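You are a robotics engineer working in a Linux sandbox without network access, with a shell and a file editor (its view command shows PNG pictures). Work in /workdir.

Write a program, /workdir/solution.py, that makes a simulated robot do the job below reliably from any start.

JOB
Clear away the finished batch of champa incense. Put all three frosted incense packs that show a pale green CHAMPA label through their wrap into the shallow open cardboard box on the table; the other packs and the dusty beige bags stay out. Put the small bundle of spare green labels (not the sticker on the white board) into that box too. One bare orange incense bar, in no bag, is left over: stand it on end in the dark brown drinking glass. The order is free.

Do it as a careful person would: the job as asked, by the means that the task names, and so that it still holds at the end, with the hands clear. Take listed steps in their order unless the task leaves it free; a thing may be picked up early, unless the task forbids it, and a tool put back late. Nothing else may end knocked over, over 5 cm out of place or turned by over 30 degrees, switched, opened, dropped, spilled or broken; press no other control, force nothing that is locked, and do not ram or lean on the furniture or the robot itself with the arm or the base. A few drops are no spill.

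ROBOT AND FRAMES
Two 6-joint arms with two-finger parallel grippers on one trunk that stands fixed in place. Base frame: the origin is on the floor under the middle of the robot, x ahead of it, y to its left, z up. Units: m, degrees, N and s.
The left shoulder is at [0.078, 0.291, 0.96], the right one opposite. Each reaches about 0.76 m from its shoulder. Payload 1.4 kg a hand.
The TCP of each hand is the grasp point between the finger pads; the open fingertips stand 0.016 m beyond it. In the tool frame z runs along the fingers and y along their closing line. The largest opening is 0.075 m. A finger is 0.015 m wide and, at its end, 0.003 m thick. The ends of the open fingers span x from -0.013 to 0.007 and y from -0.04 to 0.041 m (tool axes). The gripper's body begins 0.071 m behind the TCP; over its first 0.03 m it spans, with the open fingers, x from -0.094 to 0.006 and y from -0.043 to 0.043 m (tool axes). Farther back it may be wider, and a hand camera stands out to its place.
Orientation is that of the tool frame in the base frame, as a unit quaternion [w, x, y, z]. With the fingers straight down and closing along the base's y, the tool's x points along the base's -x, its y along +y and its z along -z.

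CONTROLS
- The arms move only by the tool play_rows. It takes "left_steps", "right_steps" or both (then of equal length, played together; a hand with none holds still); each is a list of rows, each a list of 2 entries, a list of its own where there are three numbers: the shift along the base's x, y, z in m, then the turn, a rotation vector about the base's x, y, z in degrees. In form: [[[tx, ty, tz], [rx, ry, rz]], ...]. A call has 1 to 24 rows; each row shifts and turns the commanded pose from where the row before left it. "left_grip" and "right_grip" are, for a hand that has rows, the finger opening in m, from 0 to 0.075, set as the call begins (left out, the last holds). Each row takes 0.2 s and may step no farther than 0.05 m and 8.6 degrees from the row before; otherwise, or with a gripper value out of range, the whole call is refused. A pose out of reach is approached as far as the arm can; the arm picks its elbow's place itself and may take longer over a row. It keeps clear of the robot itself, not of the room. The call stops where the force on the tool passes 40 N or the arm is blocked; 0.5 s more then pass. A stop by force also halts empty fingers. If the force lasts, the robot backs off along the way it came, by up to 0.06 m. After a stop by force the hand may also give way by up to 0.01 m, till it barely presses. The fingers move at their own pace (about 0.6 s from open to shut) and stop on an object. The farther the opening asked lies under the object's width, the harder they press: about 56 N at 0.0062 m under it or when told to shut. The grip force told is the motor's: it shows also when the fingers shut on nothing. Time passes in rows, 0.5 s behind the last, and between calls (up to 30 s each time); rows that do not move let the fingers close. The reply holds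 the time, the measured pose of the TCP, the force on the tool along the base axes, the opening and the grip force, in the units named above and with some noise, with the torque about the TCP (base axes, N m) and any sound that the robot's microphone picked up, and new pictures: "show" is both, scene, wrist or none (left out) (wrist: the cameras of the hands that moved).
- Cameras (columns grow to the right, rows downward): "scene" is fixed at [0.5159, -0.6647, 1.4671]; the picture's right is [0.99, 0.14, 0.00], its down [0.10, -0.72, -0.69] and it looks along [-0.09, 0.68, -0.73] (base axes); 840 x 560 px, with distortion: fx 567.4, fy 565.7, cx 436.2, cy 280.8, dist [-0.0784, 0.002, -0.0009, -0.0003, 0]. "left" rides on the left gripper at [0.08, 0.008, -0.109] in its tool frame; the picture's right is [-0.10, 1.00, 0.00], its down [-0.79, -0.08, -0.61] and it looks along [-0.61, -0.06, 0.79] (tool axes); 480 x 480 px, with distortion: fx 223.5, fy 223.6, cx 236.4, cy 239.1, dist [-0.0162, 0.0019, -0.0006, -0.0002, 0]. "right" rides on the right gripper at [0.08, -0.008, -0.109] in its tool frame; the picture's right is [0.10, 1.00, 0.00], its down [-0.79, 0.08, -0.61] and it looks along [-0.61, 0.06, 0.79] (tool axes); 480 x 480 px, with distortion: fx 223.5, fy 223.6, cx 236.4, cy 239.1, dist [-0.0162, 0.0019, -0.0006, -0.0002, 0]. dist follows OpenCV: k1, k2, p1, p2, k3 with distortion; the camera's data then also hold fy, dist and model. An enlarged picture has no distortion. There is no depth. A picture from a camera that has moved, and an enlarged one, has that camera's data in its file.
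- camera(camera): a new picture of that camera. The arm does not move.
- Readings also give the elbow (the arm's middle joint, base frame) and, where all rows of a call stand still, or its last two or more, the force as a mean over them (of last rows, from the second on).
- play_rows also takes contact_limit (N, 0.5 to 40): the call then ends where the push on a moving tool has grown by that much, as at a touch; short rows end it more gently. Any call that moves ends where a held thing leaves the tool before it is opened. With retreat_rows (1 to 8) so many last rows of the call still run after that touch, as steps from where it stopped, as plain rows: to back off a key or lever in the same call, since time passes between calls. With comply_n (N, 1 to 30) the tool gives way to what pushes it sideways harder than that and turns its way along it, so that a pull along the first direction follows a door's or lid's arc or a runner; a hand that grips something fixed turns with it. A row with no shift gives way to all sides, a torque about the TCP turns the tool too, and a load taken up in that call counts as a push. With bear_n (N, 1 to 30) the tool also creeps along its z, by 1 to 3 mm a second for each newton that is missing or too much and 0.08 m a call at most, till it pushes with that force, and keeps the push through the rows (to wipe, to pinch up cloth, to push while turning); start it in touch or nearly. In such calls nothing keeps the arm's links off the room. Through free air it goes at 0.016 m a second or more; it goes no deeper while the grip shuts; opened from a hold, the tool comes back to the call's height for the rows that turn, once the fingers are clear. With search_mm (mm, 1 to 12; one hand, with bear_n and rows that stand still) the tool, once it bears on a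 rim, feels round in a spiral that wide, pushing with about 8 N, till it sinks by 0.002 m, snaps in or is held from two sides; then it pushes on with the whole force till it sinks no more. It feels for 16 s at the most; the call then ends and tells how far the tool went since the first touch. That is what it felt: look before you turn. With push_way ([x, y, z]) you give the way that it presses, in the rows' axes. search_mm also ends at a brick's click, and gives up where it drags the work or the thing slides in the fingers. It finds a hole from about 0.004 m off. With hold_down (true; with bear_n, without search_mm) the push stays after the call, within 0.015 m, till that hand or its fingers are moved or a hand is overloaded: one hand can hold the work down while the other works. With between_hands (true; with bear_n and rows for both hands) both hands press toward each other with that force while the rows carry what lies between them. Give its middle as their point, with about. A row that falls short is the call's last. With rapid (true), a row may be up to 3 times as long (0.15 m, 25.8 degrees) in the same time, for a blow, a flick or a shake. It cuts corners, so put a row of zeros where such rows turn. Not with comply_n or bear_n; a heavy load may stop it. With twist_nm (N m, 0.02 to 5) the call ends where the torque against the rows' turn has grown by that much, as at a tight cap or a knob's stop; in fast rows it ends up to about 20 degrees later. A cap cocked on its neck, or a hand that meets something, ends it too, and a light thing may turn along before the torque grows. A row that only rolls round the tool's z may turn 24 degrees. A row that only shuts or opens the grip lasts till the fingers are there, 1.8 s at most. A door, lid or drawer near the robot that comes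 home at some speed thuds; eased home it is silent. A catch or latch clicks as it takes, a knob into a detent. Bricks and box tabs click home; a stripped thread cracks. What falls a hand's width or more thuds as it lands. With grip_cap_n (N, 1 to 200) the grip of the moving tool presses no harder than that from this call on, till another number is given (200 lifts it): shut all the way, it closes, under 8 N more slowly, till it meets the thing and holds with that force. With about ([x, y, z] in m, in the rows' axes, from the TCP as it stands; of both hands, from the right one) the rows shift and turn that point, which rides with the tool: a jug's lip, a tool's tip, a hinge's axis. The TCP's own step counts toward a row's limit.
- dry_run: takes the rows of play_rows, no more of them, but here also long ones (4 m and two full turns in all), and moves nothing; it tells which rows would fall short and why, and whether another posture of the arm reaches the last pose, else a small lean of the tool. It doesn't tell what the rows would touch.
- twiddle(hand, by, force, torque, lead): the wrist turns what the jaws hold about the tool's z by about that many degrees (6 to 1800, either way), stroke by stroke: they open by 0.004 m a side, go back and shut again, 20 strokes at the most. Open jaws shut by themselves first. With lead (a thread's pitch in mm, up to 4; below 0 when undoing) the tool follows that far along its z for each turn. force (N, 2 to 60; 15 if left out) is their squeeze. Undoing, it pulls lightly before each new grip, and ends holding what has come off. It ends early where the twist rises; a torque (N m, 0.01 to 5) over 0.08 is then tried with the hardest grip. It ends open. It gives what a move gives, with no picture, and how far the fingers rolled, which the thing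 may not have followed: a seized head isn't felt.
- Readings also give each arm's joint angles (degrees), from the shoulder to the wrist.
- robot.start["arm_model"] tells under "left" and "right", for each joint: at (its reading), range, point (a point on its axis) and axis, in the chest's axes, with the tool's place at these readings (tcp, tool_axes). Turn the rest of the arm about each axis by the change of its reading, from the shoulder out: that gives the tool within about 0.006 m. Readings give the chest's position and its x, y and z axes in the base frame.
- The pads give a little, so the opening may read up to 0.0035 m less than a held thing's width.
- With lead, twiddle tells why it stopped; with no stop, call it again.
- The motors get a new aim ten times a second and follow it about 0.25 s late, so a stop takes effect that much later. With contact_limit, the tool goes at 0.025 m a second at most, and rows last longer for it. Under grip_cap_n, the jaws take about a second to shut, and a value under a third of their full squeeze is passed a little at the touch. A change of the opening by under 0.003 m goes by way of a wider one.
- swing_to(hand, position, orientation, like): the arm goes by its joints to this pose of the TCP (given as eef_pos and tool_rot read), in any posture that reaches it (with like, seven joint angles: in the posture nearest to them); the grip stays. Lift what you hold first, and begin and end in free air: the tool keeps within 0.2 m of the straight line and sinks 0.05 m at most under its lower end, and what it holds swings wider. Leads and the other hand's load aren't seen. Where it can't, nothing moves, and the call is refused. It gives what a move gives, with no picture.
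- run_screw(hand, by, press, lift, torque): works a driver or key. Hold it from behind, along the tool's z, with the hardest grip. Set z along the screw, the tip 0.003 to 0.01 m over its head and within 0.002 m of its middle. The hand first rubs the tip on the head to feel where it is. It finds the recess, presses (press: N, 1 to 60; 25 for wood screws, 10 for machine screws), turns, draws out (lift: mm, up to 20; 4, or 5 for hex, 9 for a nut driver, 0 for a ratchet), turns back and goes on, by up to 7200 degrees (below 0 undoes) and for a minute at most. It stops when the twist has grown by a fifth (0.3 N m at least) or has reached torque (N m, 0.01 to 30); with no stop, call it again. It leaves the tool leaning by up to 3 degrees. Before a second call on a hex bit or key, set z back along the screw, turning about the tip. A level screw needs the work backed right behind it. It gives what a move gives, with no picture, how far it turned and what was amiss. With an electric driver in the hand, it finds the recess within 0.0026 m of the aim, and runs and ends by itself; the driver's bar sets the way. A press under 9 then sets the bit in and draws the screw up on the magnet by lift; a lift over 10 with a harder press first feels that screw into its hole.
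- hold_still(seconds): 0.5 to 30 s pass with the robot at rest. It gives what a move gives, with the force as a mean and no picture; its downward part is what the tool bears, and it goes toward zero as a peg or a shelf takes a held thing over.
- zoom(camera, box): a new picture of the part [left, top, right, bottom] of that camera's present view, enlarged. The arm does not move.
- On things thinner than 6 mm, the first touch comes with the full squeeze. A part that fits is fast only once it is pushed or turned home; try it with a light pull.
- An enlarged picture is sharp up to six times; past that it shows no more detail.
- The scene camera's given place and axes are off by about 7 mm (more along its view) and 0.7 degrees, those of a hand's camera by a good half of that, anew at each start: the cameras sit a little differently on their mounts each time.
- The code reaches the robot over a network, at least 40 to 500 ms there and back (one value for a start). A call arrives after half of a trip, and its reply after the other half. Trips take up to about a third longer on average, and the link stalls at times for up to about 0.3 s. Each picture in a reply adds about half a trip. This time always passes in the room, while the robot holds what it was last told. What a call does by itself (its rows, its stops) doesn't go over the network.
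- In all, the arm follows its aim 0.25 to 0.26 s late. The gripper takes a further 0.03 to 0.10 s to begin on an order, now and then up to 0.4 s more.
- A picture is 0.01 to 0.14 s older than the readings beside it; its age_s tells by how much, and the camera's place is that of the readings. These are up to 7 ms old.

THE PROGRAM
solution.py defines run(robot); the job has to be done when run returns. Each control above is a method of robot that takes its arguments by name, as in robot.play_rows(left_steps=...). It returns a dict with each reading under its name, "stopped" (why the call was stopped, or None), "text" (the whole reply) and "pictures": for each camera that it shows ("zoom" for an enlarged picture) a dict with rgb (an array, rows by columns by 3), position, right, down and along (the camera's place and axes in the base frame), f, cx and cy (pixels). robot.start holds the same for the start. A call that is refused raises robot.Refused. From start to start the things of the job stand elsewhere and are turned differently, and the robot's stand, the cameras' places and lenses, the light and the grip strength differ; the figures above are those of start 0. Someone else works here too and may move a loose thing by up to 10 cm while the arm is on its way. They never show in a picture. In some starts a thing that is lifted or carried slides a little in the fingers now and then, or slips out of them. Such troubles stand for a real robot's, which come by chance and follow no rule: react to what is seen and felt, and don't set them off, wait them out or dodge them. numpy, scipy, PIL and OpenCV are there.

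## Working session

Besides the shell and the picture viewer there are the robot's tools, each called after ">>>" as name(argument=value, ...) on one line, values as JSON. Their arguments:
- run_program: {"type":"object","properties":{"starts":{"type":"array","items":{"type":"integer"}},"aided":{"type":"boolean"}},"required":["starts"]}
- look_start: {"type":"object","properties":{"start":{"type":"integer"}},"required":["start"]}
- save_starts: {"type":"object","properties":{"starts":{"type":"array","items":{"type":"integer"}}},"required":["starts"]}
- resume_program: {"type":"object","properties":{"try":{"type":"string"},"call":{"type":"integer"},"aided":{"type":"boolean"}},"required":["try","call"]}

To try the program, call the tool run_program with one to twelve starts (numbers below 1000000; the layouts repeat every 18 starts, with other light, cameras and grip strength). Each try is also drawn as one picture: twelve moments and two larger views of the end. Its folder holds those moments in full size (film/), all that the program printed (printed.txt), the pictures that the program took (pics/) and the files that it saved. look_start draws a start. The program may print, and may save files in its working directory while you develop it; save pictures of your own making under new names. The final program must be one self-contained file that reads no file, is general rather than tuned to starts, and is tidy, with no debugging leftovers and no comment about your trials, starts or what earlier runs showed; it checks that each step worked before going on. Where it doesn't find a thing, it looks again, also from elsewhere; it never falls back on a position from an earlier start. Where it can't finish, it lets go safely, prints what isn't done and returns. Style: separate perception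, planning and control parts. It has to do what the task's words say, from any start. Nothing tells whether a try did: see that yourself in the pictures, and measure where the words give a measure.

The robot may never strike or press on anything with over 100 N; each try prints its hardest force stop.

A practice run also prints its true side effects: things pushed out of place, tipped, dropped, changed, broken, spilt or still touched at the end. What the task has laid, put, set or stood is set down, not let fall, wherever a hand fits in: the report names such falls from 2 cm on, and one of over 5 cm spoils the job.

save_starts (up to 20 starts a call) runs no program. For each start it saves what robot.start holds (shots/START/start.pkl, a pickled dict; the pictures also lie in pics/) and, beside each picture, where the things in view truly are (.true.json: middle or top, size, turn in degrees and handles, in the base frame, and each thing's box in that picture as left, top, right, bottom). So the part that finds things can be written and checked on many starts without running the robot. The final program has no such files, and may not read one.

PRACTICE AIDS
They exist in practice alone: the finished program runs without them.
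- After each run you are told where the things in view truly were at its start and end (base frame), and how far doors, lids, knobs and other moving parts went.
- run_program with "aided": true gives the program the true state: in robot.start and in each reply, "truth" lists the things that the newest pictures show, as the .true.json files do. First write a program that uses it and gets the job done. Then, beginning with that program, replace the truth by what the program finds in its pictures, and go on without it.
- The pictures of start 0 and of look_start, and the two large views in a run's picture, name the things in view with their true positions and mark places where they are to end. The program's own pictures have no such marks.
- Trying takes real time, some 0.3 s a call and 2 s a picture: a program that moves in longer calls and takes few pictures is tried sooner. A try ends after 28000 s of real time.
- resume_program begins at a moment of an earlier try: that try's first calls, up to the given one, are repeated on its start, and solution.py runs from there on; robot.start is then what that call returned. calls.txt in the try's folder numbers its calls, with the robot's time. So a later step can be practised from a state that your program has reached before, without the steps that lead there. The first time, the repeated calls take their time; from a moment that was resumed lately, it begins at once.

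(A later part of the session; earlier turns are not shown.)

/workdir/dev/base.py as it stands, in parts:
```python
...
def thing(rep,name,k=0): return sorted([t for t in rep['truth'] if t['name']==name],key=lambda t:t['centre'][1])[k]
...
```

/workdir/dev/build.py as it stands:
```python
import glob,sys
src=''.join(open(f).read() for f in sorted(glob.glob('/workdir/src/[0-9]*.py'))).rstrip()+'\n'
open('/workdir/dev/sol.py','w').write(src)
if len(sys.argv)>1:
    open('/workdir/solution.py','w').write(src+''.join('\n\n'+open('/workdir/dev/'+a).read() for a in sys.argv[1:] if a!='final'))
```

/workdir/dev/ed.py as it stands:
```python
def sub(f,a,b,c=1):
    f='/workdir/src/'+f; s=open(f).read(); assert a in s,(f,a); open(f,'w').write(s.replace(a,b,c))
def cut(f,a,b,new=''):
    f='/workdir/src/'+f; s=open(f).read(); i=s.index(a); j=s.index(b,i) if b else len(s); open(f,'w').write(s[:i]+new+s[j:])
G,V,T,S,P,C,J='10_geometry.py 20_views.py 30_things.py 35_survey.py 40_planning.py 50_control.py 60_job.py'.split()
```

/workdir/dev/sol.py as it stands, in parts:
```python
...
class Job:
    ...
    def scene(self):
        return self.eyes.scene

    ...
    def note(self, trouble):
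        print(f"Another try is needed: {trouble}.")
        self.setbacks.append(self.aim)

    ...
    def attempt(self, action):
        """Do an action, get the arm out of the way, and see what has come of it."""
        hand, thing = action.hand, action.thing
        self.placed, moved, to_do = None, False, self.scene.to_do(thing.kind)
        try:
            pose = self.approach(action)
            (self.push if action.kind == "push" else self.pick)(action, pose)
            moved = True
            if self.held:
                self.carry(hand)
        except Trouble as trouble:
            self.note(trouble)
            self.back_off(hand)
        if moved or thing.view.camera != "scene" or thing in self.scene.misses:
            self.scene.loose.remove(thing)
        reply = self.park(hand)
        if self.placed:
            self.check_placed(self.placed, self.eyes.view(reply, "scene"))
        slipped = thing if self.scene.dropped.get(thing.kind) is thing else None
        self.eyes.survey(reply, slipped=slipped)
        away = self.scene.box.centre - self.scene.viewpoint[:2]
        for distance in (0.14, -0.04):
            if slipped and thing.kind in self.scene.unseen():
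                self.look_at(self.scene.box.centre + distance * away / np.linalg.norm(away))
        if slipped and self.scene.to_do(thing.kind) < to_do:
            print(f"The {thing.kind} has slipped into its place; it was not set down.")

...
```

```bash
cd /workdir/dev; cat > e64.py <<'EOF'
from ed import *
sub(J,'''        away = self.scene.box.centre - self.scene.viewpoint[:2]
''','''        if moved and action.kind == "push" and any(np.linalg.norm(other.centre - thing.centre) < 0.01
                                                   for other in self.scene.loose):
            self.note("the push has not moved it")
        away = self.scene.box.centre - self.scene.viewpoint[:2]
''')
EOF
python e64.py; python build.py log.py; timeout 550 python fake.py 22 25 | tail -5; grep -n "Traceback\|Error" /tmp/trace.txt | head; awk 'length>120' sol.py
```

```text
Another try is needed: the push has not moved it.
```

>>> run_program(starts=[131,149,133,151,116,126,129,119], aided=false)

```text
start 131: the program ran to its end; ended at 395 s after 136 calls; force stops 0; side effects: none; picture: runs/017_start131/film.png
truly, at the start (base frame, m): incense bar middle [0.47, 0.02, 0.755], turned -90.0 degrees; tumbler top [0.656, -0.073, 0.754], turned -81.0 degrees; incense pack middle [0.478, 0.115, 0.757], turned -96.0 degrees; order box top [0.47, -0.169, 0.754], turned 9.0 degrees; incense pack middle [0.486, 0.151, 0.758], turned -97.0 degrees; bundle of champa labels middle [0.691, 0.136, 0.755], turned -24.0 degrees; incense pack middle [0.472, 0.192, 0.757], turned -97.0 degrees; incense pack middle [0.465, 0.263, 0.757], turned -107.0 degrees; open order box middle [0.47, -0.169, 0.785], turned 9.0 degrees; incense pack middle [0.469, 0.302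, 0.763], turned -106.0 degrees; label slip middle [0.529, 0.065, 0.751]; incense pack middle [0.465, 0.342, 0.761], turned -106.0 degrees; sealed bundle of cellophane bags middle [0.454, 0.421, 0.752]; new cellophane bag middle [0.449, 0.427, 0.755]; small steel bowl middle [0.66, 0.238, 0.77], turned -90.0 degrees; dark brown glass tumbler middle [0.656, -0.073, 0.813], turned -81.0 degrees
truly, at the end (base frame, m): incense bar middle [0.669, -0.078, 0.839], turned -139.0 degrees; incense pack middle [0.433, -0.163, 0.761], turned -173.0 degrees; order box top [0.47, -0.169, 0.754], turned 9.0 degrees; incense pack middle [0.521, -0.172, 0.762], turned -178.0 degrees; bundle of champa labels middle [0.446, -0.117, 0.775], turned -81.0 degrees; incense pack middle [0.482, -0.16, 0.768], turned -178.0 degrees; packing tape roll middle [0.437, -0.471, 0.774], turned -90.0 degrees; new cellophane bag middle [0.449, 0.427, 0.755]; sealed bundle of cellophane bags middle [0.454, 0.421, 0.752]; crumpled empty bag middle [0.448, 0.552, 0.762]; incense pack middle [0.465, 0.342, 0.761], turned -106.0 degrees; incense pack middle [0.469, 0.302, 0.763], turned -106.0 degrees; crumpled empty bag middle [0.509, 0.482, 0.757]; incense pack middle [0.465, 0.263, 0.757], turned -107.0 degrees; new cellophane bag middle [0.488, -0.675, 0.75]; open order box middle [0.47, -0.169, 0.785], turned 9.0 degrees

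start 149: the program ran to its end; ended at 439 s after 175 calls; force stops 1, the hardest at 40 N; side effects: none; picture: runs/017_start149/film.png
truly, at the start (base frame, m): incense bar middle [0.47, 0.02, 0.755], turned -90.0 degrees; tumbler top [0.656, -0.073, 0.754], turned -81.0 degrees; incense pack middle [0.478, 0.115, 0.757], turned -96.0 degrees; order box top [0.47, -0.169, 0.754], turned 9.0 degrees; incense pack middle [0.486, 0.151, 0.758], turned -97.0 degrees; bundle of champa labels middle [0.691, 0.136, 0.755], turned -24.0 degrees; incense pack middle [0.472, 0.192, 0.757], turned -97.0 degrees; tape strip middle [0.3, 0.035, 0.75], turned -90.0 degrees; open order box middle [0.47, -0.169, 0.785], turned 9.0 degrees; incense pack middle [0.465, 0.263, 0.757], turned -107.0 degrees; incense pack middle [0.469, 0.302, 0.763], turned -106.0 degrees; incense pack middle [0.465, 0.342, 0.761], turned -106.0 degrees; label slip middle [0.529, 0.065, 0.751]; sealed bundle of cellophane bags middle [0.454, 0.421, 0.752]; new cellophane bag middle [0.449, 0.427, 0.755]; dark brown glass tumbler middle [0.656, -0.073, 0.813], turned -81.0 degrees
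truly, at the end (base frame, m): incense bar middle [0.657, -0.077, 0.839], turned -138.0 degrees; incense pack middle [0.431, -0.176, 0.761], turned 8.0 degrees; order box top [0.47, -0.169, 0.754], turned 9.0 degrees; incense pack middle [0.514, -0.15, 0.762], turned 3.0 degrees; bundle of champa labels middle [0.442, -0.113, 0.775], turned -81.0 degrees; incense pack middle [0.479, -0.171, 0.769], turned -177.0 degrees; packing tape roll middle [0.437, -0.471, 0.774], turned -90.0 degrees; new cellophane bag middle [0.449, 0.427, 0.755]; sealed bundle of cellophane bags middle [0.454, 0.421, 0.752]; crumpled empty bag middle [0.448, 0.552, 0.762]; incense pack middle [0.465, 0.342, 0.761], turned -106.0 degrees; incense pack middle [0.469, 0.302, 0.763], turned -106.0 degrees; crumpled empty bag middle [0.509, 0.482, 0.757]; incense pack middle [0.465, 0.263, 0.757], turned -107.0 degrees; new cellophane bag middle [0.488, -0.675, 0.75]; open order box middle [0.47, -0.169, 0.785], turned 9.0 degrees
Another try is needed: the push has not moved it.
Another try is needed: the push has not moved it.

start 133: the program ran to its end; ended at 318 s after 107 calls; force stops 0; side effects: none; picture: runs/017_start133/film.png
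truly, at the start (base frame, m): incense bar middle [0.304, 0.036, 0.755], turned 2.0 degrees; tumbler top [0.631, -0.11, 0.754], turned 118.0 degrees; incense pack middle [0.428, 0.115, 0.757], turned -96.0 degrees; order box top [0.392, -0.246, 0.754], turned 19.0 degrees; incense pack middle [0.436, 0.151, 0.758], turned -97.0 degrees; bundle of champa labels middle [0.613, 0.139, 0.755], turned 158.0 degrees; incense pack middle [0.422, 0.192, 0.757], turned -97.0 degrees; open order box middle [0.392, -0.246, 0.785], turned 19.0 degrees; tape strip middle [0.25, 0.035, 0.75], turned -90.0 degrees; tape strip middle [0.25, -0.021, 0.75], turned -84.0 degrees; incense pack middle [0.415, 0.263, 0.757], turned -107.0 degrees; incense pack middle [0.419, 0.302, 0.763], turned -106.0 degrees; label slip middle [0.479, 0.065, 0.751]; incense pack middle [0.415, 0.342, 0.761], turned -106.0 degrees; dark brown glass tumbler middle [0.631, -0.11, 0.813], turned 118.0 degrees; sealed bundle of cellophane bags middle [0.404, 0.421, 0.752]
truly, at the end (base frame, m): incense bar middle [0.637, -0.104, 0.839], turned -105.0 degrees; tumbler top [0.631, -0.11, 0.754], turned 118.0 degrees; incense pack middle [0.436, -0.21, 0.761], turned -165.0 degrees; order box top [0.392, -0.246, 0.754], turned 19.0 degrees; incense pack middle [0.369, -0.245, 0.762], turned 18.0 degrees; bundle of champa labels middle [0.356, -0.205, 0.776], turned 109.0 degrees; incense pack middle [0.419, -0.258, 0.769], turned -165.0 degrees; packing tape roll middle [0.387, -0.471, 0.774], turned -90.0 degrees; new cellophane bag middle [0.399, 0.427, 0.755]; sealed bundle of cellophane bags middle [0.404, 0.421, 0.752]; crumpled empty bag middle [0.398, 0.552, 0.762]; incense pack middle [0.415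, 0.342, 0.761], turned -106.0 degrees; crumpled empty bag middle [0.459, 0.482, 0.757]; incense pack middle [0.419, 0.302, 0.763], turned -106.0 degrees; open order box middle [0.392, -0.246, 0.785], turned 19.0 degrees; incense pack middle [0.415, 0.263, 0.757], turned -107.0 degrees

start 151: the program ran to its end; ended at 304 s after 105 calls; force stops 0; side effects: none; picture: runs/017_start151/film.png
truly, at the start (base frame, m): incense bar middle [0.304, 0.036, 0.755], turned 2.0 degrees; tumbler top [0.631, -0.11, 0.754], turned 118.0 degrees; incense pack middle [0.428, 0.115, 0.757], turned -96.0 degrees; order box top [0.392, -0.246, 0.754], turned 19.0 degrees; incense pack middle [0.436, 0.151, 0.758], turned -97.0 degrees; bundle of champa labels middle [0.613, 0.139, 0.755], turned 158.0 degrees; incense pack middle [0.422, 0.192, 0.757], turned -97.0 degrees; open order box middle [0.392, -0.246, 0.785], turned 19.0 degrees; tape strip middle [0.25, 0.035, 0.75], turned -90.0 degrees; tape strip middle [0.25, -0.021, 0.75], turned -84.0 degrees; incense pack middle [0.415, 0.263, 0.757], turned -107.0 degrees; incense pack middle [0.419, 0.302, 0.763], turned -106.0 degrees; label slip middle [0.479, 0.065, 0.751]; incense pack middle [0.415, 0.342, 0.761], turned -106.0 degrees; dark brown glass tumbler middle [0.631, -0.11, 0.813], turned 118.0 degrees; sealed bundle of cellophane bags middle [0.404, 0.421, 0.752]
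truly, at the end (base frame, m): incense bar middle [0.638, -0.108, 0.839], turned -43.0 degrees; tumbler top [0.631, -0.11, 0.754], turned 118.0 degrees; incense pack middle [0.416, -0.221, 0.761], turned -161.0 degrees; order box top [0.392, -0.246, 0.754], turned 19.0 degrees; incense pack middle [0.372, -0.248, 0.762], turned 18.0 degrees; bundle of champa labels middle [0.331, -0.23, 0.769], turned 114.0 degrees; incense pack middle [0.414, -0.268, 0.776], turned -164.0 degrees; packing tape roll middle [0.387, -0.471, 0.774], turned -90.0 degrees; new cellophane bag middle [0.399, 0.427, 0.755]; sealed bundle of cellophane bags middle [0.404, 0.421, 0.752]; crumpled empty bag middle [0.398, 0.552, 0.762]; incense pack middle [0.415, 0.342, 0.761], turned -106.0 degrees; incense pack middle [0.419, 0.302, 0.763], turned -106.0 degrees; open order box middle [0.392, -0.246, 0.785], turned 19.0 degrees; crumpled empty bag middle [0.459, 0.482, 0.757]; incense pack middle [0.415, 0.263, 0.757], turned -107.0 degrees

start 116: the program ran to its end; ended at 302 s after 115 calls; force stops 0; side effects: none; picture: runs/017_start116/film.png
truly, at the start (base frame, m): incense bar middle [0.417, 0.062, 0.755], turned 122.0 degrees; tumbler top [0.638, 0.019, 0.754], turned -179.0 degrees; incense pack middle [0.478, 0.165, 0.757], turned -96.0 degrees; order box top [0.421, -0.167, 0.754], turned -109.0 degrees; incense pack middle [0.486, 0.201, 0.758], turned -97.0 degrees; bundle of champa labels middle [0.691, 0.198, 0.755], turned -100.0 degrees; incense pack middle [0.472, 0.242, 0.757], turned -97.0 degrees; tape strip middle [0.3, 0.085, 0.75], turned -90.0 degrees; open order box middle [0.421, -0.167, 0.785], turned -109.0 degrees; incense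 pack middle [0.465, 0.313, 0.757], turned -107.0 degrees; label slip middle [0.529, 0.115, 0.751]; incense pack middle [0.469, 0.352, 0.763], turned -106.0 degrees; incense pack middle [0.465, 0.392, 0.761], turned -106.0 degrees; dark brown glass tumbler middle [0.638, 0.019, 0.813], turned -179.0 degrees; sealed bundle of cellophane bags middle [0.454, 0.471, 0.752]; new cellophane bag middle [0.449, 0.477, 0.755]
truly, at the end (base frame, m): incense bar middle [0.647, 0.013, 0.839], turned 90.0 degrees; tumbler top [0.638, 0.019, 0.754], turned -179.0 degrees; incense pack middle [0.426, -0.131, 0.761], turned -110.0 degrees; order box top [0.421, -0.167, 0.754], turned -109.0 degrees; incense pack middle [0.403, -0.211, 0.762], turned -111.0 degrees; bundle of champa labels middle [0.438, -0.158, 0.778], turned 180.0 degrees; incense pack middle [0.435, -0.183, 0.769], turned -111.0 degrees; packing tape roll middle [0.437, -0.421, 0.774], turned -90.0 degrees; new cellophane bag middle [0.449, 0.477, 0.755]; sealed bundle of cellophane bags middle [0.454, 0.471, 0.752]; incense pack middle [0.465, 0.392, 0.761], turned -106.0 degrees; incense pack middle [0.469, 0.352, 0.763], turned -106.0 degrees; crumpled empty bag middle [0.448, 0.602, 0.762]; incense pack middle [0.465, 0.313, 0.757], turned -107.0 degrees; open order box middle [0.421, -0.167, 0.785], turned -109.0 degrees; crumpled empty bag middle [0.509, 0.532, 0.757]

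start 126: the program ran to its end; ended at 379 s after 138 calls; force stops 0; side effects: none; picture: runs/017_start126/film.png
truly, at the start (base frame, m): incense bar middle [0.47, 0.02, 0.755], turned -90.0 degrees; tumbler top [0.627, -0.043, 0.754], turned -157.0 degrees; incense pack middle [0.362, 0.083, 0.757], turned 84.0 degrees; order box top [0.414, -0.216, 0.754], turned -19.0 degrees; incense pack middle [0.486, 0.152, 0.758], turned -97.0 degrees; bundle of champa labels middle [0.686, 0.141, 0.755], turned 19.0 degrees; incense pack middle [0.472, 0.192, 0.757], turned -97.0 degrees; tape strip middle [0.3, 0.035, 0.75], turned -90.0 degrees; open order box middle [0.414, -0.216, 0.785], turned -19.0 degrees; incense pack middle [0.465, 0.263, 0.757], turned -107.0 degrees; label slip middle [0.529, 0.065, 0.751]; incense pack middle [0.469, 0.302, 0.763], turned -106.0 degrees; incense pack middle [0.465, 0.342, 0.761], turned -106.0 degrees; dark brown glass tumbler middle [0.627, -0.043, 0.813], turned -157.0 degrees
truly, at the end (base frame, m): incense bar middle [0.642, -0.033, 0.839], turned 92.0 degrees; tumbler top [0.627, -0.043, 0.754], turned -157.0 degrees; incense pack middle [0.386, -0.22, 0.761], turned 162.0 degrees; order box top [0.414, -0.219, 0.754], turned -19.0 degrees; incense pack middle [0.43, -0.239, 0.768], turned 154.0 degrees; bundle of champa labels middle [0.427, -0.174, 0.775], turned -26.0 degrees; incense pack middle [0.464, -0.258, 0.761], turned 154.0 degrees; packing tape roll middle [0.437, -0.471, 0.774], turned -90.0 degrees; new cellophane bag middle [0.449, 0.427, 0.755]; sealed bundle of cellophane bags middle [0.454, 0.421, 0.752]; incense pack middle [0.465, 0.342, 0.761], turned -106.0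 degrees; open order box middle [0.414, -0.219, 0.785], turned -19.0 degrees; incense pack middle [0.469, 0.302, 0.763], turned -106.0 degrees; incense pack middle [0.465, 0.263, 0.757], turned -107.0 degrees; new cellophane bag middle [0.488, -0.675, 0.75]; mobile phone middle [0.575, -0.565, 0.754], turned -82.0 degrees
Another try is needed: it has slipped from the fingers.
Another try is needed: it is not where it was seen.

start 129: the program ran to its end; ended at 469 s after 172 calls; force stops 0; side effects: none; picture: runs/017_start129/film.png
truly, at the start (base frame, m): incense bar middle [0.503, 0.063, 0.755], turned -85.0 degrees; tumbler top [0.686, -0.047, 0.754], turned 85.0 degrees; incense pack middle [0.478, 0.165, 0.757], turned -96.0 degrees; order box top [0.402, -0.206, 0.754], turned 89.0 degrees; incense pack middle [0.486, 0.201, 0.758], turned -97.0 degrees; bundle of champa labels middle [0.655, 0.187, 0.755], turned -20.0 degrees; incense pack middle [0.472, 0.242, 0.757], turned -97.0 degrees; open order box middle [0.402, -0.206, 0.785], turned 89.0 degrees; incense pack middle [0.465, 0.313, 0.757], turned -107.0 degrees; label slip middle [0.529, 0.115, 0.751]; incense pack middle [0.469, 0.352, 0.763], turned -106.0 degrees; incense pack middle [0.465, 0.392, 0.761], turned -106.0 degrees; sealed bundle of cellophane bags middle [0.454, 0.471, 0.752]; new cellophane bag middle [0.449, 0.477, 0.755]; packing tape roll middle [0.437, -0.421, 0.774], turned -90.0 degrees
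truly, at the end (base frame, m): incense bar middle [0.69, -0.04, 0.839], turned 89.0 degrees; tumbler top [0.686, -0.047, 0.754], turned 85.0 degrees; incense pack middle [0.397, -0.237, 0.761], turned 89.0 degrees; order box top [0.402, -0.206, 0.754], turned 89.0 degrees; incense pack middle [0.402, -0.171, 0.762], turned -91.0 degrees; bundle of champa labels middle [0.346, -0.17, 0.776], turned 173.0 degrees; incense pack middle [0.419, -0.21, 0.77], turned 89.0 degrees; packing tape roll middle [0.437, -0.421, 0.774], turned -90.0 degrees; new cellophane bag middle [0.449, 0.477, 0.755]; sealed bundle of cellophane bags middle [0.454, 0.471, 0.752]; incense pack middle [0.465, 0.392, 0.761], turned -106.0 degrees; incense pack middle [0.469, 0.352, 0.763], turned -106.0 degrees; crumpled empty bag middle [0.448, 0.602, 0.762]; incense pack middle [0.465, 0.313, 0.757], turned -107.0 degrees; open order box middle [0.402, -0.206, 0.785], turned 89.0 degrees; crumpled empty bag middle [0.509, 0.532, 0.757]

start 119: the program ran to its end; ended at 350 s after 135 calls; force stops 0; side effects: none; picture: runs/017_start119/film.png
truly, at the start (base frame, m): incense bar middle [0.381, 0.067, 0.755], turned -127.0 degrees; tumbler top [0.618, -0.021, 0.754], turned -12.0 degrees; incense pack middle [0.428, 0.165, 0.757], turned -96.0 degrees; order box top [0.356, -0.165, 0.754], turned -100.0 degrees; incense pack middle [0.436, 0.201, 0.758], turned -97.0 degrees; bundle of champa labels middle [0.657, 0.192, 0.755], turned 178.0 degrees; incense pack middle [0.422, 0.242, 0.757], turned -97.0 degrees; open order box middle [0.356, -0.165, 0.785], turned -100.0 degrees; tape strip middle [0.25, 0.085, 0.75], turned -90.0 degrees; incense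 pack middle [0.415, 0.313, 0.757], turned -107.0 degrees; label slip middle [0.479, 0.115, 0.751]; incense pack middle [0.419, 0.352, 0.763], turned -106.0 degrees; incense pack middle [0.415, 0.392, 0.761], turned -106.0 degrees; sealed bundle of cellophane bags middle [0.404, 0.471, 0.752]; new cellophane bag middle [0.399, 0.477, 0.755]; dark brown glass tumbler middle [0.618, -0.021, 0.813], turned -12.0 degrees
truly, at the end (base frame, m): incense bar middle [0.603, -0.021, 0.837], turned 103.0 degrees; tumbler top [0.618, -0.021, 0.754], turned -12.0 degrees; incense pack middle [0.36, -0.135, 0.761], turned -101.0 degrees; order box top [0.356, -0.165, 0.754], turned -100.0 degrees; incense pack middle [0.351, -0.198, 0.762], turned 79.0 degrees; bundle of champa labels middle [0.367, -0.156, 0.786], turned 110.0 degrees; incense pack middle [0.348, -0.14, 0.774], turned -100.0 degrees; packing tape roll middle [0.387, -0.421, 0.774], turned -90.0 degrees; new cellophane bag middle [0.399, 0.477, 0.755]; sealed bundle of cellophane bags middle [0.404, 0.471, 0.752]; incense pack middle [0.415, 0.392, 0.761], turned -106.0 degrees; incense pack middle [0.419, 0.352, 0.763], turned -106.0 degrees; crumpled empty bag middle [0.398, 0.602, 0.762]; incense pack middle [0.415, 0.313, 0.757], turned -107.0 degrees; crumpled empty bag middle [0.459, 0.532, 0.757]; new cellophane bag middle [0.438, -0.625, 0.75]
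```

```bash
cd /workdir; ls; ls runs | tail -30; wc -l src/*; sed -n 1,200p runs/017_start149/printed.txt
```

```text
dev
pics
runs
shots
solution.py
src
start0
014_start103
014_start92
014_start93
014_start94
014_start95
014_start96
014_start97
014_start98
014_start99
015_start104
015_start105
015_start106
015_start107
015_start108
015_start109
015_start110
015_start111
015_start112
015_start113
015_start114
015_start115
016_start113
017_start116
017_start119
017_start126
017_start129
017_start131
017_start133
017_start149
017_start151
    20 src/00_head.py
   143 src/10_geometry.py
   287 src/20_views.py
   569 src/30_things.py
   252 src/35_survey.py
   439 src/40_planning.py
   112 src/50_control.py
   294 src/60_job.py
  2116 total
Another try is needed: the push has not moved it.
Another try is needed: the push has not moved it.
```

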